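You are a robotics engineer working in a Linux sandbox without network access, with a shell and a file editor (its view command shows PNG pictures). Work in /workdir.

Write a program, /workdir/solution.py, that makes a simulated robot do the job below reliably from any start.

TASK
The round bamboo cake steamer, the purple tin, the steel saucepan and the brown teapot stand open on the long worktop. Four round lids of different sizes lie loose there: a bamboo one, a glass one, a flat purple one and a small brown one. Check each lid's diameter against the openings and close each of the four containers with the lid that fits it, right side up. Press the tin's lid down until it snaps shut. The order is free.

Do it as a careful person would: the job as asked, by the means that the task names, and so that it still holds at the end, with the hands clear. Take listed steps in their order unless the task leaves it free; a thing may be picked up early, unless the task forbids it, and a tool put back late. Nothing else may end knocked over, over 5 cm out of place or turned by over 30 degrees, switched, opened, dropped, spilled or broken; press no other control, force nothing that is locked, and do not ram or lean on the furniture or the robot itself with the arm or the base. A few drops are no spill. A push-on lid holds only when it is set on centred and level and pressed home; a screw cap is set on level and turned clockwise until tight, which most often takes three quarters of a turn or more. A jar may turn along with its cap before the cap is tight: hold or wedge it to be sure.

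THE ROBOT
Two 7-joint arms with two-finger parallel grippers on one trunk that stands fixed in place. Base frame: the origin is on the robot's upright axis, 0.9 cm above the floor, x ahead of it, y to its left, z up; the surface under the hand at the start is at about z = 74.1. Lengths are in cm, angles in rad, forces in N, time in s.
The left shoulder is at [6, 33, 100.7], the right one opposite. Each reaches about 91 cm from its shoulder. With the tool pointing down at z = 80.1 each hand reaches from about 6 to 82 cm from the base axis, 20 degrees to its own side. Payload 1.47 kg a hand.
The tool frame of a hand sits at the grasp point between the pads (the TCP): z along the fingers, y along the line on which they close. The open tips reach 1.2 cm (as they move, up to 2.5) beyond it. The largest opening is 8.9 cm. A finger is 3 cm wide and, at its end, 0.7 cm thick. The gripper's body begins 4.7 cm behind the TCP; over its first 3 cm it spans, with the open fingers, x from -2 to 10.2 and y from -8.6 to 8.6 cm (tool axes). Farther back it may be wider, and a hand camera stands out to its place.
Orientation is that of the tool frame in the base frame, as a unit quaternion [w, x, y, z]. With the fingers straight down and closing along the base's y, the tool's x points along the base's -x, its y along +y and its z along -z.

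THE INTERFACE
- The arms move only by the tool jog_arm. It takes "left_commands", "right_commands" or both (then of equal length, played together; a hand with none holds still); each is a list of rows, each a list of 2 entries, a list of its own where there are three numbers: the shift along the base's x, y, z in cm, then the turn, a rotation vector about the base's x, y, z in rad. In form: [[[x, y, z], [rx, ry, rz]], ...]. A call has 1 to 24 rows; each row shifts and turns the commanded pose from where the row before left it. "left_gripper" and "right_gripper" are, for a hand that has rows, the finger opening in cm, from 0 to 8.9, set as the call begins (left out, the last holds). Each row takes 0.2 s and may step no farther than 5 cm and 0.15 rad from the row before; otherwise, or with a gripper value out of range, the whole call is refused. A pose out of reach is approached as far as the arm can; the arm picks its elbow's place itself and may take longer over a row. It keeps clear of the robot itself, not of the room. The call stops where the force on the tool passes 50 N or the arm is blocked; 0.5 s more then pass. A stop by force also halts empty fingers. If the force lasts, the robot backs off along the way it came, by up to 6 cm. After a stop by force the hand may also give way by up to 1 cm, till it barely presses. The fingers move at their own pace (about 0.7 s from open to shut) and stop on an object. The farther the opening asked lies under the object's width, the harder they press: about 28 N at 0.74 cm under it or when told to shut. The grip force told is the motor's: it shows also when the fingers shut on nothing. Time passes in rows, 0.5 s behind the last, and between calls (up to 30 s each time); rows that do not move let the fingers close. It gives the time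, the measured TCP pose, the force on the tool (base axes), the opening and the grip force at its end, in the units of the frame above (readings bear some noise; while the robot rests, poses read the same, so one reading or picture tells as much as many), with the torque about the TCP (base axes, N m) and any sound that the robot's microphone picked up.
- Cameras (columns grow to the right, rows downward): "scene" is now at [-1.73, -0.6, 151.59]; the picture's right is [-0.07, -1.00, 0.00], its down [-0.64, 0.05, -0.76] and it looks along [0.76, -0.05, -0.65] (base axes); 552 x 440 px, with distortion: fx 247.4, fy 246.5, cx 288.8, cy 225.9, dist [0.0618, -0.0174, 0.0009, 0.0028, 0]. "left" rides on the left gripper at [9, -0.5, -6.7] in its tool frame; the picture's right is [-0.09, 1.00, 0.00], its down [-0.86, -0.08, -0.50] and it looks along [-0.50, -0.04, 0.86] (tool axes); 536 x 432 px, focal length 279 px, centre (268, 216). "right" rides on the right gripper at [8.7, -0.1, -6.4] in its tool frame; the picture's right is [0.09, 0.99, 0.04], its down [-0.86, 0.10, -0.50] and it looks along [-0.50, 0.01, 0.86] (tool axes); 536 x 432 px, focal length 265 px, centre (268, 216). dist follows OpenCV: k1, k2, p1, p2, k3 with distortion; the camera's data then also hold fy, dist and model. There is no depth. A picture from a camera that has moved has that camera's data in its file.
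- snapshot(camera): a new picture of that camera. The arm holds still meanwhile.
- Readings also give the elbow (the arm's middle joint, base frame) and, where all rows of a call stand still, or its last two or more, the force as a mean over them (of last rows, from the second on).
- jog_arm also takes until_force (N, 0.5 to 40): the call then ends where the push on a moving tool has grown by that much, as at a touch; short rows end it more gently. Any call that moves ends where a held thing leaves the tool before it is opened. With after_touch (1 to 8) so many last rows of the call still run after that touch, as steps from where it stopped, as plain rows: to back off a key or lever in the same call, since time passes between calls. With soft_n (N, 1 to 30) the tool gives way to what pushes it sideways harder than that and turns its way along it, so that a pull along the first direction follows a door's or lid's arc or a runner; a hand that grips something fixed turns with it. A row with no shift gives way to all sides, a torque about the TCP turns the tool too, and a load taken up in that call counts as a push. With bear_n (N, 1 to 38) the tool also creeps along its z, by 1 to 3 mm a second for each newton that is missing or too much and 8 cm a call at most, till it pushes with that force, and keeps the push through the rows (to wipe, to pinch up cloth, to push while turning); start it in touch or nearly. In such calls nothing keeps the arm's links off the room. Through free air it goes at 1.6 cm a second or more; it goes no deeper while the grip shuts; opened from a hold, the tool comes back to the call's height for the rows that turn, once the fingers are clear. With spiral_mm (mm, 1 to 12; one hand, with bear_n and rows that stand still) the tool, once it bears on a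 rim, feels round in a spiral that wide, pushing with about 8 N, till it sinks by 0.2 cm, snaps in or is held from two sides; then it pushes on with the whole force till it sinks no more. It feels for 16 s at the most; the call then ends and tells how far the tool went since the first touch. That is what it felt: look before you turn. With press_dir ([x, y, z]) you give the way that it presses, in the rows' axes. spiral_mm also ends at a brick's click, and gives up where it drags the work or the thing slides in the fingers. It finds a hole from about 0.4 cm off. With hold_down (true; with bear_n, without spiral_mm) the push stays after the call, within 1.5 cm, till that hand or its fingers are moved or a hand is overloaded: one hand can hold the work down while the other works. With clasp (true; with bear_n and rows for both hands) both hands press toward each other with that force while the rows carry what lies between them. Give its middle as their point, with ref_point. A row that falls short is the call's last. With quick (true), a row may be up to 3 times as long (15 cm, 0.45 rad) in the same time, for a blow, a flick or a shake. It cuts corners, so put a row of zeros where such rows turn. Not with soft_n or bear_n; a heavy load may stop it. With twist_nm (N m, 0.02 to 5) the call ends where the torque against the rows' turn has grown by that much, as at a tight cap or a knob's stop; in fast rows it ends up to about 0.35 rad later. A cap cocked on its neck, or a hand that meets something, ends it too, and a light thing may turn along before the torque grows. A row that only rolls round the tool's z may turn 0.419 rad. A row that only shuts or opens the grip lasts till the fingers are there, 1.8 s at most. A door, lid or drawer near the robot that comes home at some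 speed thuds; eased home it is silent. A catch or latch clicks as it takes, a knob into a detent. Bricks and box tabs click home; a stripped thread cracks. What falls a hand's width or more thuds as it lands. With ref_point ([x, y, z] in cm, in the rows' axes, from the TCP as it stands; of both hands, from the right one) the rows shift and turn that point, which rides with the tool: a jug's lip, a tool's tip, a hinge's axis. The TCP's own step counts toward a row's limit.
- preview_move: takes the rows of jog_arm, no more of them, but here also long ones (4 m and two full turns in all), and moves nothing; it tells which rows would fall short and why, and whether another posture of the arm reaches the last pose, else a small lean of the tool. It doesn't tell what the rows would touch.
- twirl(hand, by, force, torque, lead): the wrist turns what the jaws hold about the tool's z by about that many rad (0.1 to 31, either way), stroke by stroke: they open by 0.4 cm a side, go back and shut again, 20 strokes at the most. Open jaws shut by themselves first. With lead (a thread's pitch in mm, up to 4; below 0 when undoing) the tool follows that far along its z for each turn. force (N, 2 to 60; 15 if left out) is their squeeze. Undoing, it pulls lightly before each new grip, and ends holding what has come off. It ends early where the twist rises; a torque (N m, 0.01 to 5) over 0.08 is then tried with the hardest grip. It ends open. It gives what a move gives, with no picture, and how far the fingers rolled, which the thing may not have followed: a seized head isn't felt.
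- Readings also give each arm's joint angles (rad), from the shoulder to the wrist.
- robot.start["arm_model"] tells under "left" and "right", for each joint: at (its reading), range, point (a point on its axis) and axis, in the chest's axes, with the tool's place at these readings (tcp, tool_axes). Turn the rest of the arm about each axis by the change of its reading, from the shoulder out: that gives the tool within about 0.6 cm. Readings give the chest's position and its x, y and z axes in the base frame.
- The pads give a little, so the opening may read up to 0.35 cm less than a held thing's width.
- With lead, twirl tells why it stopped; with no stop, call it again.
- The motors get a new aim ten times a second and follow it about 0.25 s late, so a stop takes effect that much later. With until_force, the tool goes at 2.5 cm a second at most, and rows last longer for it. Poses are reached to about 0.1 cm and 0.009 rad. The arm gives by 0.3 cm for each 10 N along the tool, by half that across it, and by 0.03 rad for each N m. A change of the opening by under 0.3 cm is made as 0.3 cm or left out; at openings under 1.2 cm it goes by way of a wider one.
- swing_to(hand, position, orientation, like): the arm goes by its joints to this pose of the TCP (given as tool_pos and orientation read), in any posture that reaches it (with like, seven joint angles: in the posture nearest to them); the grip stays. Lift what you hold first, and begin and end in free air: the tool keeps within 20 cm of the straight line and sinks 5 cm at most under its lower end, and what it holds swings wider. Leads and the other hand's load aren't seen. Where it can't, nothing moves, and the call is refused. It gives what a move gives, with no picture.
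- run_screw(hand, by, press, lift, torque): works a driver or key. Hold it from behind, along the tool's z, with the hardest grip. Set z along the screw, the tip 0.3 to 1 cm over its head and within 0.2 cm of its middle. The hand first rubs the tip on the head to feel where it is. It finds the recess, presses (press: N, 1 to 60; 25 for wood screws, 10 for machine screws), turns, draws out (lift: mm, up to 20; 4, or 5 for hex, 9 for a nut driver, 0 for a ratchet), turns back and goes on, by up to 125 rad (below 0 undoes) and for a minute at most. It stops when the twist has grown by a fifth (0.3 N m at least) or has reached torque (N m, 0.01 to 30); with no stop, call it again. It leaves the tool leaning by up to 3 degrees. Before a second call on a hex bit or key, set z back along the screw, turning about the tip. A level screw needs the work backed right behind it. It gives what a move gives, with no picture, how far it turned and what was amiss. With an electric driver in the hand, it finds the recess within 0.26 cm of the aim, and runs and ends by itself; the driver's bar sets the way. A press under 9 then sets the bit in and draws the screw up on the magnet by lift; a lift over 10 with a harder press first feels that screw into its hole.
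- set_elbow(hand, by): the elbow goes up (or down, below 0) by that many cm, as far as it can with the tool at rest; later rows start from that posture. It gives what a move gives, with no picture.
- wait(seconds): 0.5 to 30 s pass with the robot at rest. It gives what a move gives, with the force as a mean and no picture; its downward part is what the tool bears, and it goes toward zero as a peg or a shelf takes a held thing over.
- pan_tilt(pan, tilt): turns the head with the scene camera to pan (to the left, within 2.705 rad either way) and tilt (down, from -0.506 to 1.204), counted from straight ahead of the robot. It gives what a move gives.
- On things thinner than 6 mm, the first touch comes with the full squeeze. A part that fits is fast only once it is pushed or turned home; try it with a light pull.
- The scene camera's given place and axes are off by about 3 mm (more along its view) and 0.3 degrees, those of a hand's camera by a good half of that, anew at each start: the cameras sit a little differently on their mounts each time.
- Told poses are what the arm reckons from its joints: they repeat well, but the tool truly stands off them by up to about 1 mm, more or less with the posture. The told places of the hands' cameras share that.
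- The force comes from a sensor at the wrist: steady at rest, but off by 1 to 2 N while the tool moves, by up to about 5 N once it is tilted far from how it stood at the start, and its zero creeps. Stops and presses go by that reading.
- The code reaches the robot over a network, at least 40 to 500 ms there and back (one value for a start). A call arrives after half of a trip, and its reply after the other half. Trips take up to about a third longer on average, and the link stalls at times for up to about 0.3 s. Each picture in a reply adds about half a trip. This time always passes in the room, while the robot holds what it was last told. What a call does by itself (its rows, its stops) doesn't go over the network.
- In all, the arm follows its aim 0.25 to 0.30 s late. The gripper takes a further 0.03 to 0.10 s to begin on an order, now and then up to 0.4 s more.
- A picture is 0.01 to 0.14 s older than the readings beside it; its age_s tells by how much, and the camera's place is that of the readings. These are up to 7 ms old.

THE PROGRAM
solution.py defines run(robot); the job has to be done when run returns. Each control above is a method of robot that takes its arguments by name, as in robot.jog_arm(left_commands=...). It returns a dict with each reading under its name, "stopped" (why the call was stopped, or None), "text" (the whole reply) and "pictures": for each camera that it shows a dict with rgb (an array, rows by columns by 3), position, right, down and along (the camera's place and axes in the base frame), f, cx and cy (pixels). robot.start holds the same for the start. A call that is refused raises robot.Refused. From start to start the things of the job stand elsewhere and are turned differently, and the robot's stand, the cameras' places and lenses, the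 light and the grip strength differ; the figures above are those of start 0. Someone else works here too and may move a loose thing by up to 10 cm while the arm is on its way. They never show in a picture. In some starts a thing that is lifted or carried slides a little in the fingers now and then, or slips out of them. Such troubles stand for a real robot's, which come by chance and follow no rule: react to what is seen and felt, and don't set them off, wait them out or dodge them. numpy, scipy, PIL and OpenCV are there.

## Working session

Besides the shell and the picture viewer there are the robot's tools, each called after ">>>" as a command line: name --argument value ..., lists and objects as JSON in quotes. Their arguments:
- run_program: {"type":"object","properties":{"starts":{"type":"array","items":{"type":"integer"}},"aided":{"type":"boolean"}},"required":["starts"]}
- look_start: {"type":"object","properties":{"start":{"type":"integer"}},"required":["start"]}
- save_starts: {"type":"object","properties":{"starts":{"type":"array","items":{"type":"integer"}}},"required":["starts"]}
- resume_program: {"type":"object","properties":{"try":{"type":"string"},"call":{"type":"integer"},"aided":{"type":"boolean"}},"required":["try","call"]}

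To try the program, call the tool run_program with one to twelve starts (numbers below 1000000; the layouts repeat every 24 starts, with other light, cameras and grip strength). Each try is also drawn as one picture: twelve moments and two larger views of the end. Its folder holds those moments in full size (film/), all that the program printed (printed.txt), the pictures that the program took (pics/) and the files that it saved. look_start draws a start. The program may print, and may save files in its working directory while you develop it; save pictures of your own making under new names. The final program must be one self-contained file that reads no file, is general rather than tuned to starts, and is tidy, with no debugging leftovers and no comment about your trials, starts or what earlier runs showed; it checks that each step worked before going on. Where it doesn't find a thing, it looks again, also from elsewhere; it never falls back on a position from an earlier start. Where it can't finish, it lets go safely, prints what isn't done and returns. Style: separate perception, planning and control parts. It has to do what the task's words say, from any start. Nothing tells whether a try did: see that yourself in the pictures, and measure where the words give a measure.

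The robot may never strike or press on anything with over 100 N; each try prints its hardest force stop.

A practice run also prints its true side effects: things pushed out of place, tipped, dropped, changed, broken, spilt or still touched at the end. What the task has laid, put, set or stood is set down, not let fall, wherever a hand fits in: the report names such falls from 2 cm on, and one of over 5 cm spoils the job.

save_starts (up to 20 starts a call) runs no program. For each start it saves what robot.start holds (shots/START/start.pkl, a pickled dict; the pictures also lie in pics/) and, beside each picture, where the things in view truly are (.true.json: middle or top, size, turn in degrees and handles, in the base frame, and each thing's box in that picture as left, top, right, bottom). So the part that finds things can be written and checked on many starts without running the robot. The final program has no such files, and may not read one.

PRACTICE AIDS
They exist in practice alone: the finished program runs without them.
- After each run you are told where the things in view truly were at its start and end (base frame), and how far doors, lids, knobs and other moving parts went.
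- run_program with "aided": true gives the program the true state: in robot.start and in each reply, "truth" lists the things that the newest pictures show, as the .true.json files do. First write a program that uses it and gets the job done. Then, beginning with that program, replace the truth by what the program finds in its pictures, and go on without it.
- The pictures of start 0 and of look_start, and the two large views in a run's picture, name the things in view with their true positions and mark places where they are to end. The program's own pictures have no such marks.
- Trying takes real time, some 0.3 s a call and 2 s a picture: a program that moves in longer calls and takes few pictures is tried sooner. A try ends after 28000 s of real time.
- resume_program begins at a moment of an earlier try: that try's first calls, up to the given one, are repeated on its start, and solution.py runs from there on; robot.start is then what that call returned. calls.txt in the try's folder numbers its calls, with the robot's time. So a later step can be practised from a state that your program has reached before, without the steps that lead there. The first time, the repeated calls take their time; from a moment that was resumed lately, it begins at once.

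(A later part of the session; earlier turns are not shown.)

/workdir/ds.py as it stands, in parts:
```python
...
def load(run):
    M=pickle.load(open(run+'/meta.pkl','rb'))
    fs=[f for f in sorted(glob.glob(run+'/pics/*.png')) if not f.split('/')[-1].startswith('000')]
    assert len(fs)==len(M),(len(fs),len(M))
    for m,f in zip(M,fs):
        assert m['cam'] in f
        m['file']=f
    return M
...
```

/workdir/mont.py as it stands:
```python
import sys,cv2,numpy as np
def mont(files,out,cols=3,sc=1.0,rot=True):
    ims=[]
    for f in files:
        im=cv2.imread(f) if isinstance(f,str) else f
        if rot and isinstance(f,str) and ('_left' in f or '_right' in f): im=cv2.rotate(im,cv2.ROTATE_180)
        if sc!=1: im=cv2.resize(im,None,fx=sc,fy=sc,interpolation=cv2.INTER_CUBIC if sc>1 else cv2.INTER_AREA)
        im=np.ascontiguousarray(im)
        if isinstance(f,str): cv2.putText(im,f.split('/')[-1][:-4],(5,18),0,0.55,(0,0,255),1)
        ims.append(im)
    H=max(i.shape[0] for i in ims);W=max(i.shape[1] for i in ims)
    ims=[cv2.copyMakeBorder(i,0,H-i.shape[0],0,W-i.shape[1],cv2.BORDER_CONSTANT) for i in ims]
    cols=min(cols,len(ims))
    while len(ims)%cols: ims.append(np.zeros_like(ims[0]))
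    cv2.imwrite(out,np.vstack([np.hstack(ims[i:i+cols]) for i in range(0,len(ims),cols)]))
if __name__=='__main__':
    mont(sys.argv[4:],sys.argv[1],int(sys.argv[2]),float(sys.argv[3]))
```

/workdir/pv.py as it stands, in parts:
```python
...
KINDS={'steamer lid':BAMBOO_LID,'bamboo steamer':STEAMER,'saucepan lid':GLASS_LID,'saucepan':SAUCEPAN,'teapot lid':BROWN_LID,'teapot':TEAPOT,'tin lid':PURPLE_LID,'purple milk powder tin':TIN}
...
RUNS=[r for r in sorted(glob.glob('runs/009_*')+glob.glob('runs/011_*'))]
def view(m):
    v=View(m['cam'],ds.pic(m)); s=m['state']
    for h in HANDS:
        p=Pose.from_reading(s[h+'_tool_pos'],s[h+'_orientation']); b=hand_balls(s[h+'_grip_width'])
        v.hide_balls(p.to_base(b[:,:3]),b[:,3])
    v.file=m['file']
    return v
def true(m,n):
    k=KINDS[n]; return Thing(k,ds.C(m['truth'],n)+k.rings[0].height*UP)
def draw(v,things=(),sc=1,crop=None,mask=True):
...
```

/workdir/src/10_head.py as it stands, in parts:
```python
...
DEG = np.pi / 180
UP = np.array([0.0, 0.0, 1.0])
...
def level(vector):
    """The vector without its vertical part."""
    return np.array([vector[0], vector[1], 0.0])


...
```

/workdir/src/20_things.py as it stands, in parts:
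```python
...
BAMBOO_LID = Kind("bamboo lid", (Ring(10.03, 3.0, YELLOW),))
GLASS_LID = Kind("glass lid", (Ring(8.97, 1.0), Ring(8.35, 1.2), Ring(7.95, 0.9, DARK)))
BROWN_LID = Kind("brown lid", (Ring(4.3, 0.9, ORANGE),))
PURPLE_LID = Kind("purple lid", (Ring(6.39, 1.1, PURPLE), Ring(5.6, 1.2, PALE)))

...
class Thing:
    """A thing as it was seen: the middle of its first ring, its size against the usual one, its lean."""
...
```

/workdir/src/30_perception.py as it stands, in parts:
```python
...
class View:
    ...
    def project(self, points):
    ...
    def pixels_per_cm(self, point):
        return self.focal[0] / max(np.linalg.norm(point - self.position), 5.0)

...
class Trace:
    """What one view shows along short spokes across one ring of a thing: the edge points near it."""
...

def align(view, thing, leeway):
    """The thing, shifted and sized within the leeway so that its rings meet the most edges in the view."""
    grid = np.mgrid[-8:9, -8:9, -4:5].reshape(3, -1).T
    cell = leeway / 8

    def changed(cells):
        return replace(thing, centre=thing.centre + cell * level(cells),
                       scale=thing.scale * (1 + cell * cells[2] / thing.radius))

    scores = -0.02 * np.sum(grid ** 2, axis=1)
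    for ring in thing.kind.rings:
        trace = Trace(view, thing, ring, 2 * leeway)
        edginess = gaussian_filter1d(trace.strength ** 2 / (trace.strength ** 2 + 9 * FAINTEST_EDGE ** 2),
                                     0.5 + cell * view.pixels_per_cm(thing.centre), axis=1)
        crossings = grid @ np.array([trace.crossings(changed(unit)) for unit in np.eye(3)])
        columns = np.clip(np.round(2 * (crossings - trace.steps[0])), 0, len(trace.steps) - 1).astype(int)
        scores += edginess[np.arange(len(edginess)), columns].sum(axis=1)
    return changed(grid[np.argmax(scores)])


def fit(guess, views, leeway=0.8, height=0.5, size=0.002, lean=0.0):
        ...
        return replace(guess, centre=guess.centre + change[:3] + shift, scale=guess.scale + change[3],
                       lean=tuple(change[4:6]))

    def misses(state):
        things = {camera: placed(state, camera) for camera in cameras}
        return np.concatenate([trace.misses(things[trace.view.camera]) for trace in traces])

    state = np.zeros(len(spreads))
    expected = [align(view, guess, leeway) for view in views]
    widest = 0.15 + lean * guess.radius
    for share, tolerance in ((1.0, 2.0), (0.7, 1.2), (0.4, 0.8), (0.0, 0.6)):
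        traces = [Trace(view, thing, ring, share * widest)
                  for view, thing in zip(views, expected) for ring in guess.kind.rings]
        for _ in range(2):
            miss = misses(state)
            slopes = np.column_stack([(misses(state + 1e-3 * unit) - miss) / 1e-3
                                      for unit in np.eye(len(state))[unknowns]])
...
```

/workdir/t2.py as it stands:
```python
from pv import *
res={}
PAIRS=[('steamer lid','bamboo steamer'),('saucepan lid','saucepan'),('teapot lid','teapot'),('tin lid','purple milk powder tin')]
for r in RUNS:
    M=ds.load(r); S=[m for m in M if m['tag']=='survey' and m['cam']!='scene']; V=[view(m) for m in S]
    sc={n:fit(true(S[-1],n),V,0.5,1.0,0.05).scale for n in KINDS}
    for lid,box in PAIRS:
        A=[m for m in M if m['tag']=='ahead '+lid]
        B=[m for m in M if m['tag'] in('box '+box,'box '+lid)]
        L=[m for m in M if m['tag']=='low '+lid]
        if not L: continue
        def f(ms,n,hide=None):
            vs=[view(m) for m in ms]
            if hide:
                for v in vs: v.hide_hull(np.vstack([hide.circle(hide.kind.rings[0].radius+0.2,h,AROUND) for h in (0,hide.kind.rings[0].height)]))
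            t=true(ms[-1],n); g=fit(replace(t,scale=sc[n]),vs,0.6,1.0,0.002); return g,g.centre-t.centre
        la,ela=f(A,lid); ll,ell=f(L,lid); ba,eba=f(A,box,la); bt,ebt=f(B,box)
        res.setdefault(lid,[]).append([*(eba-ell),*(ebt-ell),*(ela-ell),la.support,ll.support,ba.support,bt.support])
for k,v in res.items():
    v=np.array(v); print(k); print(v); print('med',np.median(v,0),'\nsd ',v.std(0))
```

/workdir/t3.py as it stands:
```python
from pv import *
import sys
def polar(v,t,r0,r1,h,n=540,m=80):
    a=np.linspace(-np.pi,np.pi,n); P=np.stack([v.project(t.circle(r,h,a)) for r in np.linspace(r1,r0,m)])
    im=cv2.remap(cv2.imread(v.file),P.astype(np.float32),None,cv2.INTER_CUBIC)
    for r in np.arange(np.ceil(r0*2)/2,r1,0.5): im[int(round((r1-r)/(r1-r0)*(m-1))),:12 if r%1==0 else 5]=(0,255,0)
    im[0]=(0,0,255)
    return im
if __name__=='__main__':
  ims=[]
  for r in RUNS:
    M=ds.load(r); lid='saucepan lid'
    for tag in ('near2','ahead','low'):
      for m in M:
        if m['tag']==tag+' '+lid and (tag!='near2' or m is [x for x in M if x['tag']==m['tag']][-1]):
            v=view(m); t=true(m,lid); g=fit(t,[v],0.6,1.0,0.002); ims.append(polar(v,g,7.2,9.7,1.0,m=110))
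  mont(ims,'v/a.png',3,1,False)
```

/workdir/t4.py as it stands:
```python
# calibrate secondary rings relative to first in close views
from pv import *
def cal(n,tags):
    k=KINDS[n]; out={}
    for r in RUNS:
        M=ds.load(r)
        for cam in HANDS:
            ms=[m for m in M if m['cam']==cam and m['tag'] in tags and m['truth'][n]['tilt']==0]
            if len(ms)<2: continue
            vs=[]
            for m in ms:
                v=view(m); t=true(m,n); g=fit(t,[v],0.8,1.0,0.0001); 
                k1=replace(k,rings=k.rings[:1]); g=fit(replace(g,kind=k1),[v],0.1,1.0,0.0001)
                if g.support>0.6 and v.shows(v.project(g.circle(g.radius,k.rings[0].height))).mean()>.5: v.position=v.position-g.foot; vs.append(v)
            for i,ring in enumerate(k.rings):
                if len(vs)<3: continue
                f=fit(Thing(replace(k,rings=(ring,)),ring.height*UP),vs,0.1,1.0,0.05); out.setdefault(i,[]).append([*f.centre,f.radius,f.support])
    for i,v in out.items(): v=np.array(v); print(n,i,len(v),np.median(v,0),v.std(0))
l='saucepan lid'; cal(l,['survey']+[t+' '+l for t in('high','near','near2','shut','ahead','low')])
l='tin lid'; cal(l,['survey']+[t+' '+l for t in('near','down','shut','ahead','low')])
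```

```bash
cd /workdir; sed -i 's/Ring(8.35, 1.2), Ring(7.95, 0.9, DARK)/Ring(8.12, 1.4), Ring(7.86, 1.05, DARK)/; s/Ring(5.6, 1.2, PALE)/Ring(5.62, 1.2, PALE)/' src/20_things.py; python t4.py; python t2.py
```

```text
saucepan lid 0 10 [-0.    0.    1.    8.97  0.97] [0.   0.   0.   0.   0.04]
saucepan lid 1 10 [0.03 0.01 1.39 8.13 0.79] [0.01 0.01 0.05 0.03 0.08]
saucepan lid 2 10 [-0.01 -0.01  1.06  7.86  0.81] [0.01 0.01 0.04 0.03 0.04]
tin lid 0 16 [-0.   -0.    1.1   6.39  0.97] [0.   0.   0.   0.   0.04]
tin lid 1 16 [0.01 0.02 1.19 5.63 1.  ] [0.01 0.04 0.02 0.01 0.04]
steamer lid
[[ 0.1  -0.08 -0.12  0.09 -0.03 -0.05 -0.    0.01 -0.03  0.95  1.    0.8   0.95]
 [ 0.   -0.15 -0.05  0.01 -0.11  0.03 -0.01 -0.13 -0.    0.99  0.99  1.    1.  ]
 [ 0.03  0.11 -0.03  0.01  0.1  -0.02  0.04 -0.02  0.    1.    1.    1.    0.91]
 [ 0.11 -0.12 -0.07  0.07 -0.08 -0.04  0.08 -0.05  0.    0.97  0.95  0.97  0.96]
 [ 0.13  0.   -0.02  0.06  0.    0.03  0.01  0.   -0.04  0.99  1.    0.96  0.85]
 [ 0.1  -0.02 -0.15 -0.02 -0.1  -0.09  0.   -0.12 -0.01  0.93  0.94  0.84  0.82]
 [-0.07 -0.02  0.03  0.01 -0.03  0.12  0.01  0.03  0.01  0.87  1.    0.99  0.93]
 [ 0.06 -0.02  0.07 -0.01 -0.01  0.04 -0.05 -0.04  0.    0.92  1.    1.    1.  ]
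 [ 0.03 -0.03 -0.1   0.03 -0.07 -0.08  0.03 -0.06 -0.04  0.88  1.    1.    1.  ]
 [ 0.07  0.06 -0.02  0.04 -0.01 -0.01 -0.02  0.1  -0.02  0.86  0.98  0.96  0.94]]
med [ 0.07 -0.02 -0.04  0.02 -0.03 -0.01  0.01 -0.03 -0.01  0.94  1.    0.98  0.94] 
sd  [0.06 0.07 0.06 0.03 0.06 0.06 0.03 0.07 0.02 0.05 0.02 0.07 0.06]
saucepan lid
[[-0.04 -0.12  0.14 -0.05 -0.07  0.04  0.02  0.02  0.06  0.87  0.87  1.    0.96]
 [ 0.14 -0.03  0.1   0.03 -0.04 -0.05  0.08 -0.02  0.04  0.84  0.84  0.97  0.96]
 [-0.12 -0.08 -0.09 -0.11 -0.07 -0.09  0.   -0.11 -0.05  0.98  0.95  0.99  0.98]
 [-0.12 -0.03  0.04 -0.11  0.   -0.01  0.01 -0.    0.02  0.85  0.89  0.97  0.91]
 [-0.06  0.11  0.09 -0.09  0.07  0.03 -0.09 -0.03  0.01  0.8   0.84  0.97  0.93]
 [-0.19 -0.05 -0.07 -0.13 -0.08 -0.04  0.08  0.02 -0.04  0.93  0.96  1.    0.97]
 [-0.12 -0.06 -0.03 -0.09 -0.05 -0.02 -0.   -0.08  0.03  0.75  0.85  1.    0.92]
 [-0.1  -0.09 -0.03 -0.01 -0.08 -0.05  0.08  0.08 -0.    0.89  0.85  0.96  0.96]
 [-0.01 -0.25 -0.06  0.04 -0.15 -0.18  0.03 -0.09  0.04  0.77  0.78  0.95  0.95]
 [-0.11 -0.05 -0.04 -0.09 -0.07 -0.1   0.04 -0.02 -0.03  0.88  0.89  0.98  0.94]]
med [-0.1  -0.06 -0.03 -0.09 -0.07 -0.04  0.03 -0.02  0.01  0.86  0.86  0.98  0.95] 
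sd  [0.09 0.09 0.08 0.06 0.05 0.06 0.05 0.06 0.04 0.07 0.05 0.02 0.02]
teapot lid
[[ 0.05  0.03  0.14  0.08 -0.01  0.16  0.01  0.09  0.01  0.96  0.54  1.    1.  ]
 [ 0.04 -0.09  0.23  0.08 -0.01  0.16  0.08 -0.13  0.14  0.99  0.92  0.91  0.93]
 [ 0.06  0.14  0.11  0.08  0.11  0.11  0.03  0.04  0.07  0.97  0.92  1.    1.  ]
 [-0.05  0.04  0.47  0.01  0.07  0.48  0.01  0.04  0.13  1.    0.76  0.99  1.  ]
 [ 0.02  0.03  0.05  0.01  0.02 -0.04 -0.02 -0.06  0.06  1.    0.86  1.    0.97]
 [ 0.   -0.05  0.31  0.07 -0.02  0.34  0.06 -0.05  0.15  0.95  0.86  1.    0.99]
 [-0.07  0.05  0.27  0.    0.08  0.2  -0.04  0.04  0.09  0.99  0.85  1.    1.  ]
 [-1.33  0.13 -1.4  -1.29  0.15 -1.4  -1.21  0.09 -1.49  1.    0.64  1.    1.  ]]
med [0.01 0.04 0.19 0.04 0.04 0.16 0.01 0.04 0.08 0.99 0.85 1.   1.  ] 
sd  [0.44 0.07 0.55 0.44 0.06 0.55 0.41 0.07 0.53 0.02 0.13 0.03 0.02]
tin lid
[[-0.03 -0.04  0.18 -0.01 -0.02  0.18  0.02 -0.01  0.02  0.93  0.86  1.    1.  ]
 [-0.15 -0.11  0.1  -0.12 -0.1   0.07 -0.01 -0.01 -0.02  0.92  0.89  0.97  0.97]
 [ 0.03 -0.5   0.19  0.07 -0.45  0.32  0.05 -0.03 -0.12  0.29  0.34  0.97  0.85]
 [-0.07 -0.11  0.09 -0.03 -0.08  0.12  0.04 -0.07  0.05  0.88  0.83  0.97  0.98]
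 [-0.01  0.01 -0.06  0.01  0.05 -0.    0.01  0.03  0.06  0.95  0.89  0.99  0.98]
 [-0.04  0.07  0.11 -0.03  0.07  0.08  0.08  0.07  0.01  0.93  0.91  0.97  0.98]]
med [-0.04 -0.07  0.11 -0.02 -0.05  0.1   0.03 -0.01  0.01  0.92  0.88  0.97  0.98] 
sd  [0.06 0.18 0.08 0.05 0.17 0.1  0.03 0.04 0.06 0.24 0.2  0.01 0.05]
```

```bash
cd /workdir; cat > t5.py <<'EOF'
from pv import *
res={}
PAIRS=[('steamer lid','bamboo steamer',6.3),('saucepan lid','saucepan',8.6),('teapot lid','teapot',10.9),('tin lid','purple milk powder tin',16.0)]
ims=[]
for r in RUNS:
    M=ds.load(r)
    for lid,box,rise in PAIRS:
        A=[m for m in M if m['tag'] in (('done '+lid,'done2 '+lid,'wdone '+lid) if lid!='tin lid' else ('free '+lid,))]
        if len(A)<2: continue
        vs=[view(m) for m in A]
        g=Thing(KINDS[lid],true(A[-1],box).foot+(rise+KINDS[lid].rings[0].height)*UP)
        f=fit(g,vs,0.8,0.5,0.002,0.05); t=true(A[-1],lid)
        own=[v for v,m in zip(vs,A) if m['tag'][0]!='w']
        f2=fit(g,own,0.8,0.5,0.002,0.05)
        res.setdefault(lid,[]).append([len(A),A[-1]['truth'][lid]['tilt'],np.hypot(*f.lean)/DEG,np.hypot(*f2.lean)/DEG,*(t.centre-g.centre),*(f.centre-g.centre),f.support,f2.support])
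        if lid=='teapot lid': ims+=[draw(v,[fit(f,[v],0.4,0.5,0.002,0.03)],2,260,False) for v in vs]
for k,v in res.items():
    v=np.array(v); print(k); print(v)
mont(ims[-18:],'v/a.png',6,1,False)
EOF
python t5.py
```

```text
steamer lid
[[ 2.    0.    0.22  0.22  0.1   0.    0.03 -0.03  0.01 -0.22  1.    1.  ]
 [ 2.    0.    0.15  0.15  0.    0.    0.   -0.26 -0.11 -0.42  1.    1.  ]
 [ 2.    0.    0.27  0.27  0.    0.    0.03 -0.13  0.11  0.19  1.    1.  ]
 [ 2.    0.    0.27  0.27  0.1  -0.1   0.03 -0.03 -0.32 -0.52  0.98  0.98]
 [ 3.    3.    2.59  2.57 -0.5   0.4   0.57 -0.43  0.36  0.7   0.9   1.  ]
 [ 3.    3.    2.92  2.41  0.2   0.6   0.53  0.03  0.53  0.67  0.92  0.99]
 [ 3.    0.    0.33  0.28 -0.2   0.1   0.03 -0.19 -0.01  0.09  0.9   0.99]
 [ 3.    0.    0.56  0.63 -0.2   0.1   0.03 -0.09  0.06  0.19  0.98  1.  ]
 [ 3.    3.    3.2   3.38 -0.5   0.1   0.53 -0.42 -0.08  0.55  0.92  0.99]
 [ 3.    3.    2.6   2.47 -0.6   0.1   0.63 -0.7   0.2   0.23  0.97  1.  ]]
saucepan lid
[[ 2.    0.    0.29  0.29  0.03  0.03 -0.02  0.27  0.1  -0.32  0.92  0.92]
 [ 2.    0.    0.63  0.63 -0.01  0.04 -0.02  0.09  0.3  -0.2   0.89  0.89]
 [ 2.    0.    0.16  0.16 -0.03 -0.01 -0.02  0.1  -0.41 -0.05  0.9   0.9 ]
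 [ 2.    0.    0.58  0.58  0.1  -0.05  0.12  0.31 -0.14 -0.25  0.8   0.8 ]
 [ 3.    3.    3.42  2.92 -0.42 -0.51  0.32 -0.41 -0.46  0.57  0.79  0.86]
 [ 3.    0.    0.63  0.41  0.03  0.04 -0.02 -0.15  0.27  0.29  0.81  0.85]
 [ 2.    3.    3.02  2.79 -0.43 -0.32  0.35 -0.51 -0.37  0.38  0.73  0.8 ]
 [ 3.    0.    0.8   0.3  -0.15  0.03 -0.02 -0.02 -0.04  0.15  0.82  0.9 ]
 [ 3.    0.    1.11  0.43  0.06  0.07 -0.02 -0.09 -0.17 -0.19  0.72  0.79]
 [ 3.    0.    0.93  0.79 -0.11 -0.16  0.05 -0.19 -0.01 -0.14  0.79  0.83]]
teapot lid
[[ 2.    0.    1.84  1.84 -0.06  0.1   0.02  0.05 -0.14  1.58  0.33  0.33]
 [ 2.    0.    4.21  4.21  0.04 -0.02  0.02  0.08 -0.18  0.28  0.39  0.39]
 [ 2.    0.    1.95  1.95 -0.05 -0.    0.02 -0.12 -0.15  2.01  0.34  0.34]
 [ 2.    0.    2.96  2.96 -0.02  0.08  0.05  0.07 -0.44  1.62  0.32  0.32]
 [ 3.    8.    3.15  3.72 -0.26 -0.    0.15 -0.41  0.43  1.65  0.34  0.33]
 [ 3.    0.    0.9   0.9   0.05  0.27 -0.02  0.02  0.2   0.02  0.78  0.85]
 [ 3.    0.    0.68  0.55  0.21  0.09  0.02  0.38 -0.19 -0.1   0.77  0.78]
 [ 3.    7.    1.88  0.52  0.24 -0.03  0.08 -0.14  0.08  1.04  0.38  0.34]]
tin lid
[[ 2.    0.    0.24  0.24  0.    0.    0.    0.1   0.1  -0.18  0.91  0.91]
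 [ 2.    0.    0.2   0.2   0.    0.   -0.    0.12 -0.22 -0.34  0.9   0.9 ]
 [ 2.    0.    0.21  0.21  0.    0.    0.   -0.07 -0.14  0.07  0.9   0.9 ]
 [ 2.    0.    0.11  0.11  0.    0.    0.1  -0.19  0.07  0.19  0.92  0.92]
 [ 2.    0.    0.15  0.15  0.1  -0.2  -0.    0.11 -0.3   0.01  0.92  0.92]
 [ 2.    5.    2.74  2.74  0.2  -0.3   0.4  -0.   -0.31  0.33  0.6   0.6 ]]
```

View /workdir/v/a.png

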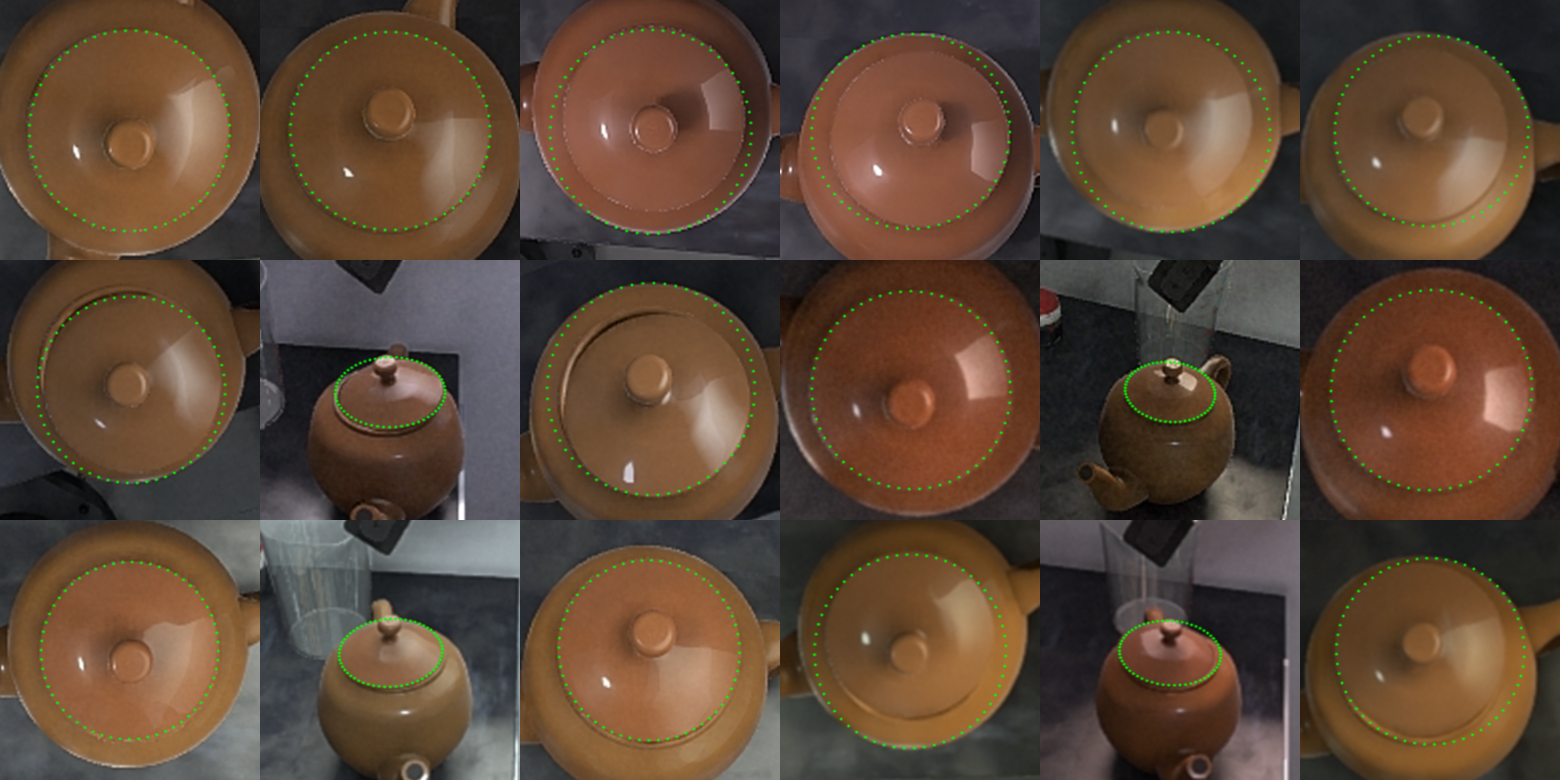

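```bash
cd /workdir; python - <<'EOF'
s=open('src/30_perception.py').read()
s=s.replace('''def align(view, thing, leeway):
    """The thing, shifted and sized within the leeway so that its rings meet the most edges in the view."""
    grid = np.mgrid[-8:9, -8:9, -4:5].reshape(3, -1).T
    cell = leeway / 8
''','''def align(view, thing, leeway, growth):
    """The thing, shifted and sized within these limits so that its rings meet the most edges in the view."""
    grid = np.mgrid[-8:9, -8:9, -4:5].reshape(3, -1).T
    cell = leeway / 8
''')
s=s.replace('''        return replace(thing, centre=thing.centre + cell * level(cells),
                       scale=thing.scale * (1 + cell * cells[2] / thing.radius))''','''        return replace(thing, centre=thing.centre + cell * level(cells), scale=thing.scale + growth * cells[2] / 4)''')
s=s.replace("trace = Trace(view, thing, ring, 2 * leeway)","trace = Trace(view, thing, ring, 1.5 * leeway + growth * thing.radius)")
s=s.replace("expected = [align(view, guess, leeway) for view in views]","""expected = [align(view, guess, leeway, 2 * np.hypot(size, height / np.linalg.norm(guess.centre - view.position)))
                for view in views]""")
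open('src/30_perception.py','w').write(s)
EOF
cat > t6.py <<'EOF'
from pv import *
from t3 import polar
ims=[]
for r in RUNS:
    M=ds.load(r); lid='teapot lid'
    A=[m for m in M if m['tag'] in ('done '+lid,'done2 '+lid,'wdone '+lid)]
    for m in A:
        v=view(m); t=true(m,lid); c=v.project(t.centre+UP); s=v.pixels_per_cm(t.centre)
        im=cv2.imread(v.file); k=32/s
        im=cv2.warpAffine(im,np.array([[k,0,190-k*c[0]],[0,k,190-k*c[1]]]),(380,380),flags=cv2.INTER_CUBIC)
        im=np.clip((im-im[100:280,100:280].mean((0,1)))*3+128,0,255).astype(np.uint8)
        cv2.putText(im,str(m['truth'][lid]['tilt']),(5,20),0,.7,(0,0,255),2); ims.append(im)
mont(ims[4:],'v/a.png',4,1,False)
EOF
python t6.py
```

```text
(no output)
```

View /workdir/v/a.png

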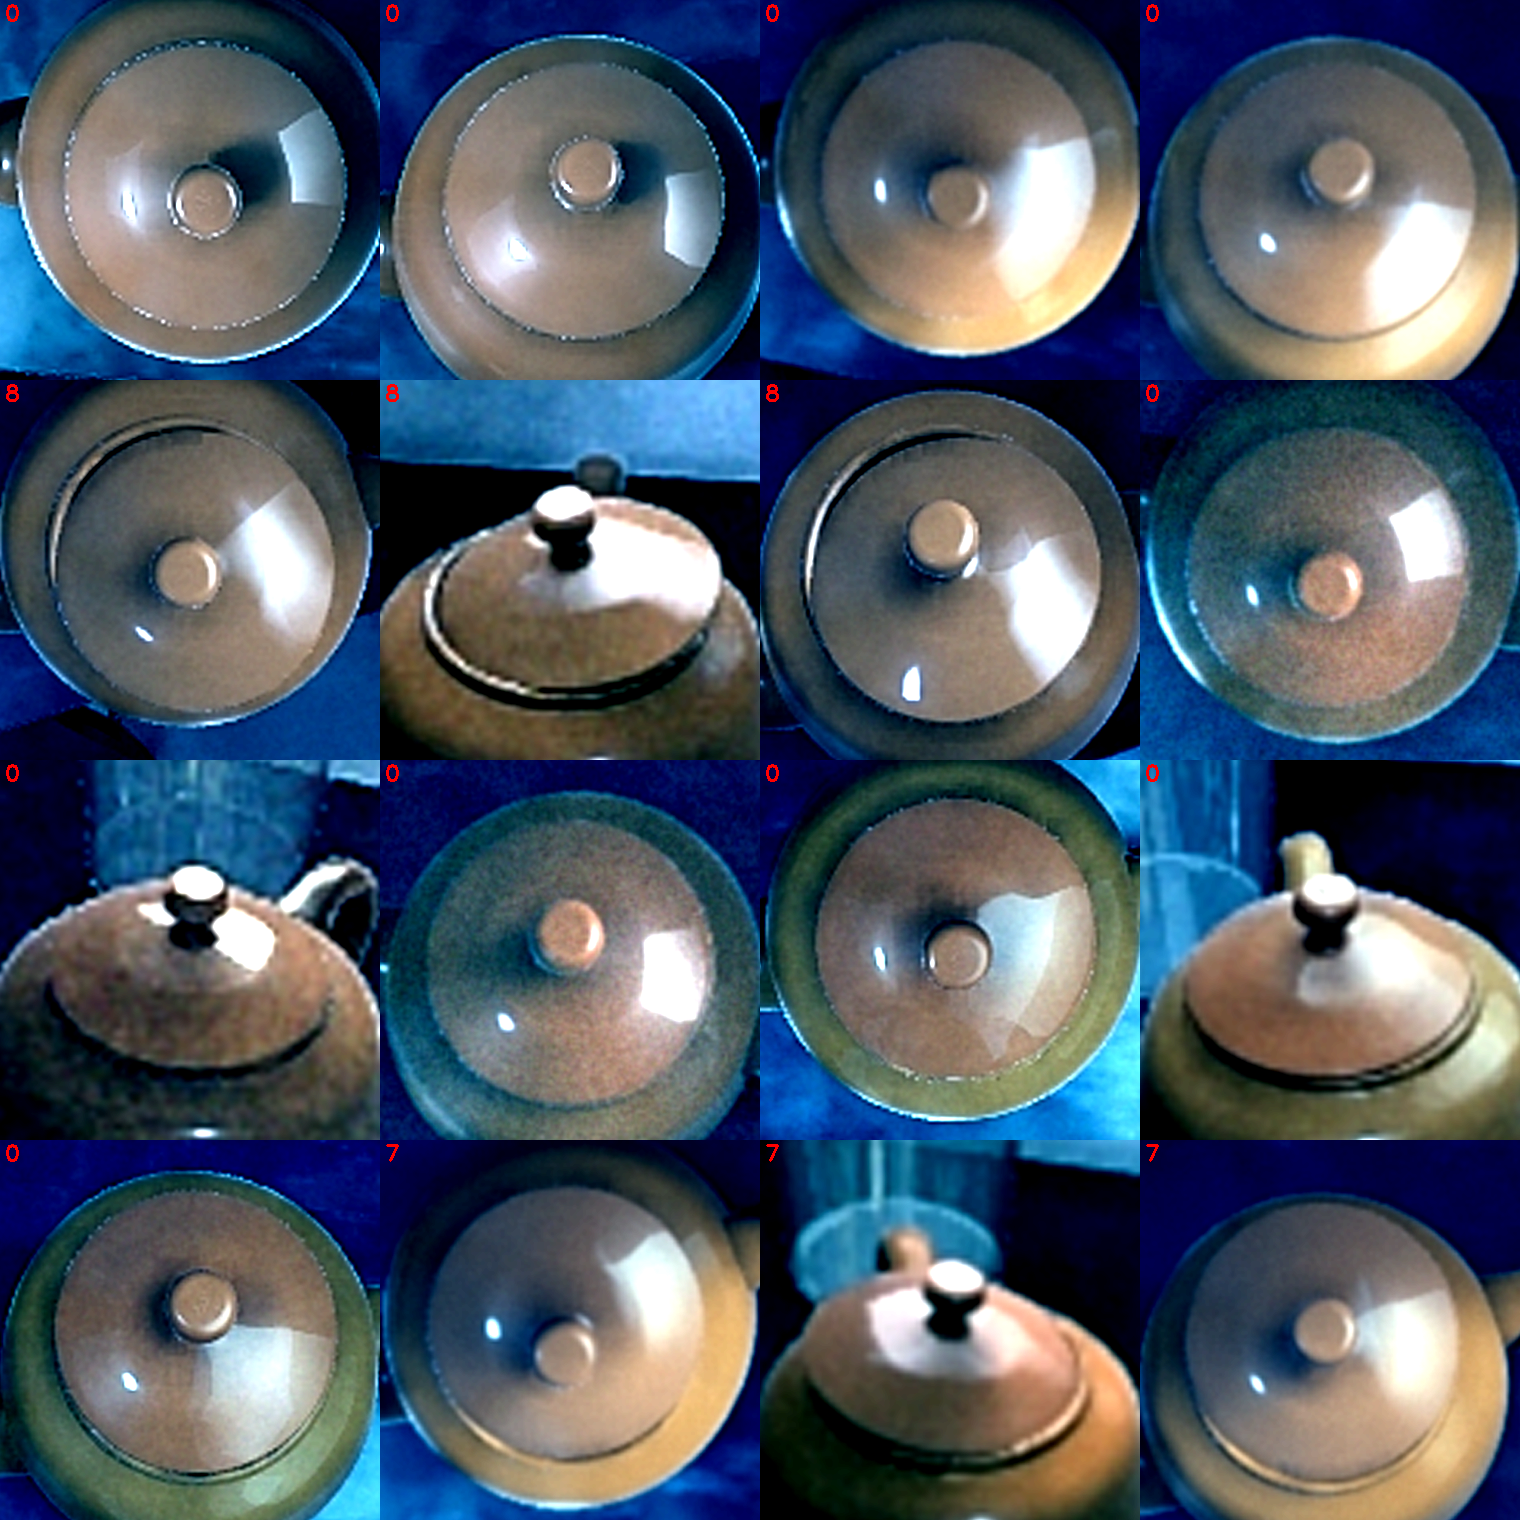

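```bash
cd /workdir; sed -i 's/(Ring(4.3, 0.9, ORANGE),)/(Ring(4.3, 0.9), Ring(0.9, 3.7, ORANGE))/' src/20_things.py; cat > t4b.py <<'EOF'
exec(open('t4.py').read().split("l='saucepan lid'")[0])
l='teapot lid'; cal(l,['survey']+[t+' '+l for t in('high','near','near2','shut','ahead','done','done2')])
EOF
python t4b.py; for e in 0.01 0.006 0.004; do sed -i "s/^FAINTEST_EDGE = [0-9.]*/FAINTEST_EDGE = $e/" src/30_perception.py; echo $e; python t5.py | grep -A8 "teapot lid"; python t2.py | grep -A10 "teapot lid"; done
```

```text
teapot lid 0 9 [-0.   -0.    0.9   4.3   0.98] [0.   0.   0.   0.   0.02]
teapot lid 1 9 [-0.04 -0.1   3.65  0.82  0.64] [0.03 0.03 0.05 0.01 0.08]
0.01
teapot lid
[[ 2.    0.    1.19  1.19 -0.06  0.1   0.02  0.08  0.16 -0.54  0.57  0.57]
 [ 2.    0.    1.54  1.54  0.04 -0.02  0.02  0.18 -0.06 -0.16  0.62  0.62]
 [ 2.    0.    1.02  1.02 -0.05 -0.    0.02  0.02 -0.43 -0.01  0.65  0.65]
 [ 2.    0.    1.62  1.62 -0.02  0.08  0.05  0.21 -0.09 -0.46  0.59  0.59]
 [ 3.    8.    5.69  5.33 -0.26 -0.    0.15 -0.33 -0.08  0.44  0.74  0.71]
 [ 3.    0.    1.08  1.3   0.05  0.27 -0.02  0.02  0.25  0.15  0.65  0.72]
 [ 3.    0.    0.98  1.46  0.21  0.09  0.02  0.38 -0.16 -0.    0.58  0.6 ]
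 [ 3.    7.    5.79  5.85  0.24 -0.03  0.08  0.2   0.09 -0.02  0.62  0.6 ]]
teapot lid
[[ 0.    0.01  0.07  0.03 -0.03  0.1  -0.01  0.08  0.04  0.58  0.38  1.    1.  ]
 [-0.01 -0.12  0.02  0.03 -0.05 -0.05  0.05 -0.15  0.01  0.6   0.56  0.91  0.93]
 [ 0.    0.1  -0.1   0.02  0.08 -0.1  -0.01  0.   -0.04  0.62  0.55  1.    1.  ]
 [-0.1  -0.05  0.29 -0.04 -0.02  0.3  -0.02 -0.02  0.04  0.64  0.52  0.99  1.  ]
 [-0.01  0.01 -0.09 -0.03 -0.   -0.18 -0.04 -0.06  0.01  0.74  0.59  1.    0.97]
 [-0.03 -0.07  0.2   0.03 -0.03  0.23  0.04 -0.04  0.11  0.59  0.6   1.    0.99]
 [-0.11  0.03  0.18 -0.03  0.06  0.11 -0.06  0.03  0.06  0.81  0.68  1.    1.  ]
 [-0.1   0.03  0.06 -0.07  0.04  0.06  0.02 -0.01  0.04  0.73  0.6   1.    1.  ]]
med [-0.02  0.01  0.07 -0.   -0.01  0.08 -0.01 -0.02  0.04  0.63  0.57  1.    1.  ] 
sd  [0.05 0.06 0.13 0.04 0.04 0.15 0.04 0.06 0.04 0.08 0.08 0.03 0.02]
0.006
teapot lid
[[ 2.    0.    0.98  0.98 -0.06  0.1   0.02  0.09  0.15 -0.52  0.63  0.63]
 [ 2.    0.    1.55  1.55  0.04 -0.02  0.02  0.18 -0.06 -0.16  0.62  0.62]
 [ 2.    0.    1.02  1.02 -0.05 -0.    0.02  0.02 -0.43 -0.01  0.65  0.65]
 [ 2.    0.    1.56  1.56 -0.02  0.08  0.05  0.21 -0.09 -0.47  0.64  0.64]
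 [ 3.    8.    5.68  5.32 -0.26 -0.    0.15 -0.33 -0.08  0.44  0.75  0.72]
 [ 3.    0.    1.08  1.29  0.05  0.27 -0.02  0.01  0.25  0.14  0.65  0.71]
 [ 3.    0.    0.89  1.33  0.21  0.09  0.02  0.38 -0.16 -0.02  0.59  0.63]
 [ 3.    7.    5.44  5.53  0.24 -0.03  0.08  0.21  0.08 -0.03  0.59  0.56]]
teapot lid
[[ 0.    0.02  0.04  0.03 -0.02  0.07 -0.01  0.09  0.02  0.64  0.45  1.    1.  ]
 [-0.01 -0.12  0.02  0.03 -0.05 -0.05  0.05 -0.15  0.    0.6   0.61  0.91  0.93]
 [ 0.    0.1  -0.1   0.02  0.08 -0.1  -0.01  0.   -0.04  0.62  0.55  1.    1.  ]
 [-0.1  -0.05  0.3  -0.04 -0.02  0.3  -0.02 -0.02  0.04  0.64  0.53  0.99  1.  ]
 [-0.02  0.01 -0.07 -0.03  0.   -0.16 -0.04 -0.06  0.02  0.78  0.63  1.    0.97]
 [-0.03 -0.07  0.2   0.03 -0.03  0.23  0.04 -0.04  0.11  0.6   0.6   1.    0.99]
 [-0.11  0.03  0.17 -0.03  0.06  0.11 -0.06  0.03  0.05  0.83  0.69  1.    1.  ]
 [-0.11  0.01  0.03 -0.07  0.03  0.03  0.02 -0.02  0.01  0.74  0.66  1.    1.  ]]
med [-0.02  0.01  0.03 -0.   -0.01  0.05 -0.01 -0.02  0.02  0.64  0.6   1.    1.  ] 
sd  [0.05 0.06 0.13 0.04 0.04 0.15 0.04 0.07 0.04 0.08 0.07 0.03 0.02]
0.004
teapot lid
[[ 2.    0.    0.98  0.98 -0.06  0.1   0.02  0.09  0.15 -0.52  0.66  0.66]
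 [ 2.    0.    1.57  1.57  0.04 -0.02  0.02  0.18 -0.06 -0.17  0.63  0.63]
 [ 2.    0.    1.02  1.02 -0.05 -0.    0.02  0.02 -0.43 -0.01  0.65  0.65]
 [ 2.    0.    1.48  1.48 -0.02  0.08  0.05  0.21 -0.09 -0.46  0.63  0.63]
 [ 3.    8.    5.68  5.32 -0.26 -0.    0.15 -0.33 -0.08  0.44  0.75  0.72]
 [ 3.    0.    1.07  1.29  0.05  0.27 -0.02  0.    0.24  0.14  0.66  0.71]
 [ 3.    0.    0.91  1.42  0.21  0.09  0.02  0.38 -0.16 -0.02  0.61  0.64]
 [ 3.    7.    5.2   5.16  0.24 -0.03  0.08  0.22  0.08 -0.03  0.6   0.53]]
teapot lid
[[ 0.01  0.02  0.05  0.03 -0.03  0.07 -0.01  0.09  0.02  0.65  0.46  1.    1.  ]
 [-0.01 -0.12  0.02  0.03 -0.05 -0.05  0.05 -0.15  0.    0.6   0.61  0.91  0.93]
 [ 0.01  0.1  -0.12  0.02  0.08 -0.12 -0.01  0.   -0.04  0.62  0.55  1.    1.  ]
 [-0.15 -0.06  0.68 -0.11 -0.03  0.69 -0.09 -0.03  0.48  0.64  0.56  0.99  1.  ]
 [-0.02  0.01 -0.07 -0.03  0.   -0.16 -0.04 -0.06  0.02  0.78  0.64  1.    0.97]
 [-0.03 -0.07  0.21  0.03 -0.03  0.23  0.04 -0.04  0.11  0.6   0.6   1.    0.99]
 [-0.11  0.03  0.17 -0.03  0.06  0.11 -0.06  0.03  0.05  0.83  0.7   1.    1.  ]
 [-0.11  0.01  0.03 -0.07  0.03  0.03  0.02 -0.02  0.01  0.75  0.67  1.    1.  ]]
med [-0.03  0.01  0.04 -0.   -0.01  0.05 -0.01 -0.03  0.02  0.65  0.6   1.    1.  ] 
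sd  [0.06 0.07 0.24 0.05 0.04 0.25 0.05 0.06 0.16 0.08 0.07 0.03 0.02]
```

```bash
cd /workdir; sed -i "s/^FAINTEST_EDGE = [0-9.]*/FAINTEST_EDGE = 0.008/" src/30_perception.py; for k in "0.95, 3.5, LIGHT" "0.95, 3.5" "0.93, 3.5, (1.0, 0.0, 0.0)" "0.9, 3.6, (1.0, 0.0, -0.4)"; do sed -i "s/^BROWN_LID = .*/BROWN_LID = Kind(\"brown lid\", (Ring(4.3, 0.9), Ring($k)))/" src/20_things.py; echo $k;  python t4b.py|tail -1; python t5.py | grep -A8 "teapot lid" | tail -8;  done
```

```text
0.95, 3.5, LIGHT
teapot lid 1 9 [-0.04 -0.06  3.71  0.81  0.65] [0.02 0.02 0.08 0.02 0.09]
[[ 2.    0.    2.88  2.88 -0.06  0.1   0.02  0.08  0.13 -0.49  0.46  0.46]
 [ 2.    0.    2.66  2.66  0.04 -0.02  0.02  0.16 -0.08 -0.16  0.65  0.65]
 [ 2.    0.    1.19  1.19 -0.05 -0.    0.02 -0.02 -0.42  0.02  0.71  0.71]
 [ 2.    0.    2.13  2.13 -0.02  0.08  0.05  0.23 -0.09 -0.49  0.58  0.58]
 [ 3.    8.    4.92  4.68 -0.26 -0.    0.15 -0.35 -0.07  0.52  0.6   0.66]
 [ 3.    0.    1.37  1.46  0.05  0.27 -0.02 -0.09  0.29  0.22  0.57  0.58]
 [ 3.    0.    3.16  3.11  0.21  0.09  0.02  0.39 -0.1   0.15  0.55  0.54]
 [ 3.    7.    2.21  1.24  0.24 -0.03  0.08  0.28  0.06 -0.02  0.55  0.5 ]]
0.95, 3.5
teapot lid 1 9 [ 0.02 -0.02  3.64  0.91  0.65] [0.03 0.04 0.05 0.04 0.08]
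[[ 2.    0.    1.91  1.91 -0.06  0.1   0.02  0.09  0.15 -0.6   0.55  0.55]
 [ 2.    0.    2.42  2.42  0.04 -0.02  0.02  0.16 -0.07 -0.15  0.62  0.62]
 [ 2.    0.    0.93  0.93 -0.05 -0.    0.02 -0.02 -0.41  0.04  0.75  0.75]
 [ 2.    0.    1.64  1.64 -0.02  0.08  0.05  0.24 -0.08 -0.51  0.59  0.59]
 [ 3.    8.    4.98  5.11 -0.26 -0.    0.15 -0.35 -0.04  0.53  0.61  0.65]
 [ 3.    0.    1.33  2.99  0.05  0.27 -0.02  0.05  0.31  0.19  0.6   0.61]
 [ 3.    0.    1.44  2.3   0.21  0.09  0.02  0.41 -0.15  0.01  0.61  0.64]
 [ 3.    7.    2.55  2.62  0.24 -0.03  0.08  0.29  0.08 -0.    0.64  0.6 ]]
0.93, 3.5, (1.0, 0.0, 0.0)
teapot lid 1 9 [-0.03 -0.06  3.69  0.81  0.67] [0.02 0.03 0.07 0.02 0.08]
[[ 2.    0.    2.09  2.09 -0.06  0.1   0.02  0.1   0.15 -0.56  0.49  0.49]
 [ 2.    0.    2.32  2.32  0.04 -0.02  0.02  0.16 -0.07 -0.13  0.66  0.66]
 [ 2.    0.    2.74  2.74 -0.05 -0.    0.02 -0.01 -0.47  0.03  0.73  0.73]
 [ 2.    0.    1.72  1.72 -0.02  0.08  0.05  0.23 -0.09 -0.46  0.57  0.57]
 [ 3.    8.    5.71  5.39 -0.26 -0.    0.15 -0.33 -0.08  0.53  0.63  0.66]
 [ 3.    0.    1.84  2.22  0.05  0.27 -0.02 -0.05  0.25  0.24  0.54  0.64]
 [ 3.    0.    1.49  1.36  0.21  0.09  0.02  0.39 -0.16  0.05  0.49  0.47]
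 [ 3.    7.    2.89  2.33  0.24 -0.03  0.08  0.27  0.05 -0.02  0.56  0.52]]
0.9, 3.6, (1.0, 0.0, -0.4)
teapot lid 1 9 [-0.03 -0.08  3.67  0.81  0.66] [0.02 0.03 0.04 0.01 0.07]
[[ 2.    0.    1.32  1.32 -0.06  0.1   0.02  0.1   0.15 -0.5   0.54  0.54]
 [ 2.    0.    1.46  1.46  0.04 -0.02  0.02  0.17 -0.07 -0.08  0.63  0.63]
 [ 2.    0.    2.    2.   -0.05 -0.    0.02  0.   -0.45  0.03  0.75  0.75]
 [ 2.    0.    1.4   1.4  -0.02  0.08  0.05  0.23 -0.08 -0.46  0.69  0.69]
 [ 3.    8.    6.11  5.88 -0.26 -0.    0.15 -0.32 -0.08  0.49  0.71  0.72]
 [ 3.    0.    1.36  1.53  0.05  0.27 -0.02  0.01  0.26  0.2   0.63  0.71]
 [ 3.    0.    0.96  1.1   0.21  0.09  0.02  0.38 -0.16  0.01  0.58  0.56]
 [ 3.    7.    5.76  5.84  0.24 -0.03  0.08  0.21  0.09  0.    0.56  0.57]]
```

```bash
cd /workdir; for k in "0.82, 3.67, ORANGE" "0.85, 3.7, ORANGE" "0.82, 3.67, (1.0, 0.0, -0.4)"; do sed -i "s/^BROWN_LID = .*/BROWN_LID = Kind(\"brown lid\", (Ring(4.3, 0.9), Ring($k)))/" src/20_things.py; echo $k; python t5.py | grep -A8 "teapot lid" | tail -8;  done; cat src/20_things.py; sed -n 1,12p src/30_perception.py
```

```text
0.82, 3.67, ORANGE
[[ 2.    0.    0.74  0.74 -0.06  0.1   0.02  0.08  0.16 -0.38  0.71  0.71]
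 [ 2.    0.    1.38  1.38  0.04 -0.02  0.02  0.16 -0.07 -0.04  0.79  0.79]
 [ 2.    0.    1.26  1.26 -0.05 -0.    0.02  0.01 -0.44 -0.    0.94  0.94]
 [ 2.    0.    1.36  1.36 -0.02  0.08  0.05  0.19 -0.09 -0.35  0.69  0.69]
 [ 3.    8.    5.81  5.59 -0.26 -0.    0.15 -0.32 -0.06  0.49  0.88  0.87]
 [ 3.    0.    1.37  1.49  0.05  0.27 -0.02  0.01  0.26  0.21  0.74  0.77]
 [ 3.    0.    0.65  0.85  0.21  0.09  0.02  0.36 -0.15  0.04  0.77  0.83]
 [ 3.    7.    5.17  5.07  0.24 -0.03  0.08  0.21  0.1  -0.02  0.81  0.84]]
0.85, 3.7, ORANGE
[[ 2.    0.    0.86  0.86 -0.06  0.1   0.02  0.09  0.16 -0.4   0.74  0.74]
 [ 2.    0.    1.39  1.39  0.04 -0.02  0.02  0.17 -0.07 -0.09  0.82  0.82]
 [ 2.    0.    1.29  1.29 -0.05 -0.    0.02  0.02 -0.44 -0.03  0.89  0.89]
 [ 2.    0.    1.4   1.4  -0.02  0.08  0.05  0.2  -0.09 -0.39  0.74  0.74]
 [ 3.    8.    5.67  5.41 -0.26 -0.    0.15 -0.32 -0.08  0.45  0.89  0.9 ]
 [ 3.    0.    1.2   1.32  0.05  0.27 -0.02  0.01  0.25  0.16  0.78  0.86]
 [ 3.    0.    0.88  1.13  0.21  0.09  0.02  0.37 -0.16  0.01  0.79  0.84]
 [ 3.    7.    5.21  5.12  0.24 -0.03  0.08  0.21  0.09 -0.04  0.75  0.78]]
0.82, 3.67, (1.0, 0.0, -0.4)
[[ 2.    0.    0.34  0.34 -0.06  0.1   0.02  0.09  0.17 -0.35  0.67  0.67]
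 [ 2.    0.    1.05  1.05  0.04 -0.02  0.02  0.17 -0.06 -0.03  0.82  0.82]
 [ 2.    0.    1.24  1.24 -0.05 -0.    0.02  0.01 -0.44  0.04  0.91  0.91]
 [ 2.    0.    1.09  1.09 -0.02  0.08  0.05  0.19 -0.09 -0.33  0.74  0.74]
 [ 3.    8.    5.91  5.77 -0.26 -0.    0.15 -0.32 -0.06  0.51  0.91  0.92]
 [ 3.    0.    1.36  1.5   0.05  0.27 -0.02  0.01  0.27  0.21  0.73  0.76]
 [ 3.    0.    0.45  0.52  0.21  0.09  0.02  0.36 -0.15  0.04  0.8   0.84]
 [ 3.    7.    5.21  5.16  0.24 -0.03  0.08  0.21  0.09 -0.01  0.8   0.83]]
# ------------------------------------------------------------------ the things

AROUND = np.linspace(0, 2 * np.pi, 120, endpoint=False)

# Tints: weights of red, green and blue.
LIGHT = (0.33, 0.34, 0.33)
DARK = (-0.33, -0.34, -0.33)
YELLOW = (0.9, 0.4, -1.0)
ORANGE = (1.3, -0.2, -0.8)
UNLIT_CLAY = (-1.0, -0.3, 0.3)
PALE = (0.0, 1.0, 0.0)
PURPLE = (0.4, -1.3, 1.2)


@dataclass(frozen=True)
class Ring:
    """A circle round a thing's axis where a tint ends on the way outward, or shows as a thin line."""
    radius: float
    height: float
    tint: tuple = None    # without one, any change of colour counts
    line: bool = False


@dataclass(frozen=True)
class Kind:
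    """The usual shape of a thing. Its first ring is a lid's edge or a container's rim."""
    name: str
    rings: tuple


STEAMER = Kind("steamer", (Ring(10.03, 7.05, YELLOW), Ring(9.17, 7.05, DARK)))
SAUCEPAN = Kind("saucepan", (Ring(8.95, 9.2, LIGHT),))
TEAPOT = Kind("teapot", (Ring(3.85, 11.6, UNLIT_CLAY),))
TIN = Kind("tin", (Ring(5.79, 16.75, LIGHT, line=True),))
BAMBOO_LID = Kind("bamboo lid", (Ring(10.03, 3.0, YELLOW),))
GLASS_LID = Kind("glass lid", (Ring(8.97, 1.0), Ring(8.12, 1.4), Ring(7.86, 1.05, DARK)))
BROWN_LID = Kind("brown lid", (Ring(4.3, 0.9), Ring(0.82, 3.67, (1.0, 0.0, -0.4))))
PURPLE_LID = Kind("purple lid", (Ring(6.39, 1.1, PURPLE), Ring(5.62, 1.2, PALE)))


@dataclass(frozen=True)
class Thing:
    """A thing as it was seen: the middle of its first ring, its size against the usual one, its lean."""
    kind: Kind
    centre: np.ndarray
    scale: float = 1.0
    lean: tuple = (0.0, 0.0)
    support: float = 0.0    # the share of its outline in view that showed as an edge

    @property
    def radius(self):
        return self.scale * self.kind.rings[0].radius

    @property
    def foot(self):
        return self.centre - self.scale * self.kind.rings[0].height * UP

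    def circle(self, radius, height, angles=AROUND):
        """Points of a circle round its axis; radius and height are those at the usual size."""
        around = radius * np.column_stack([np.cos(angles), np.sin(angles)])
        rise = height - self.kind.rings[0].height
        lean = np.asarray(self.lean)
        return self.centre + self.scale * np.column_stack([around + rise * lean, rise - around @ lean])


# ------------------------------------------------------------------ perception

FAINTEST_EDGE = 0.008    # the change of colour in a pixel, where white is 1
MOUNT_ERROR = 0.25      # how far two cameras may disagree about a place
EDGE_ERROR = 2.0        # pixels; generous, since the errors of neighbouring edge points go together


class View:
    """A picture, the camera that took it, and which parts of it are hidden by the robot."""

    def __init__(self, camera, picture):
        self.camera = camera
```

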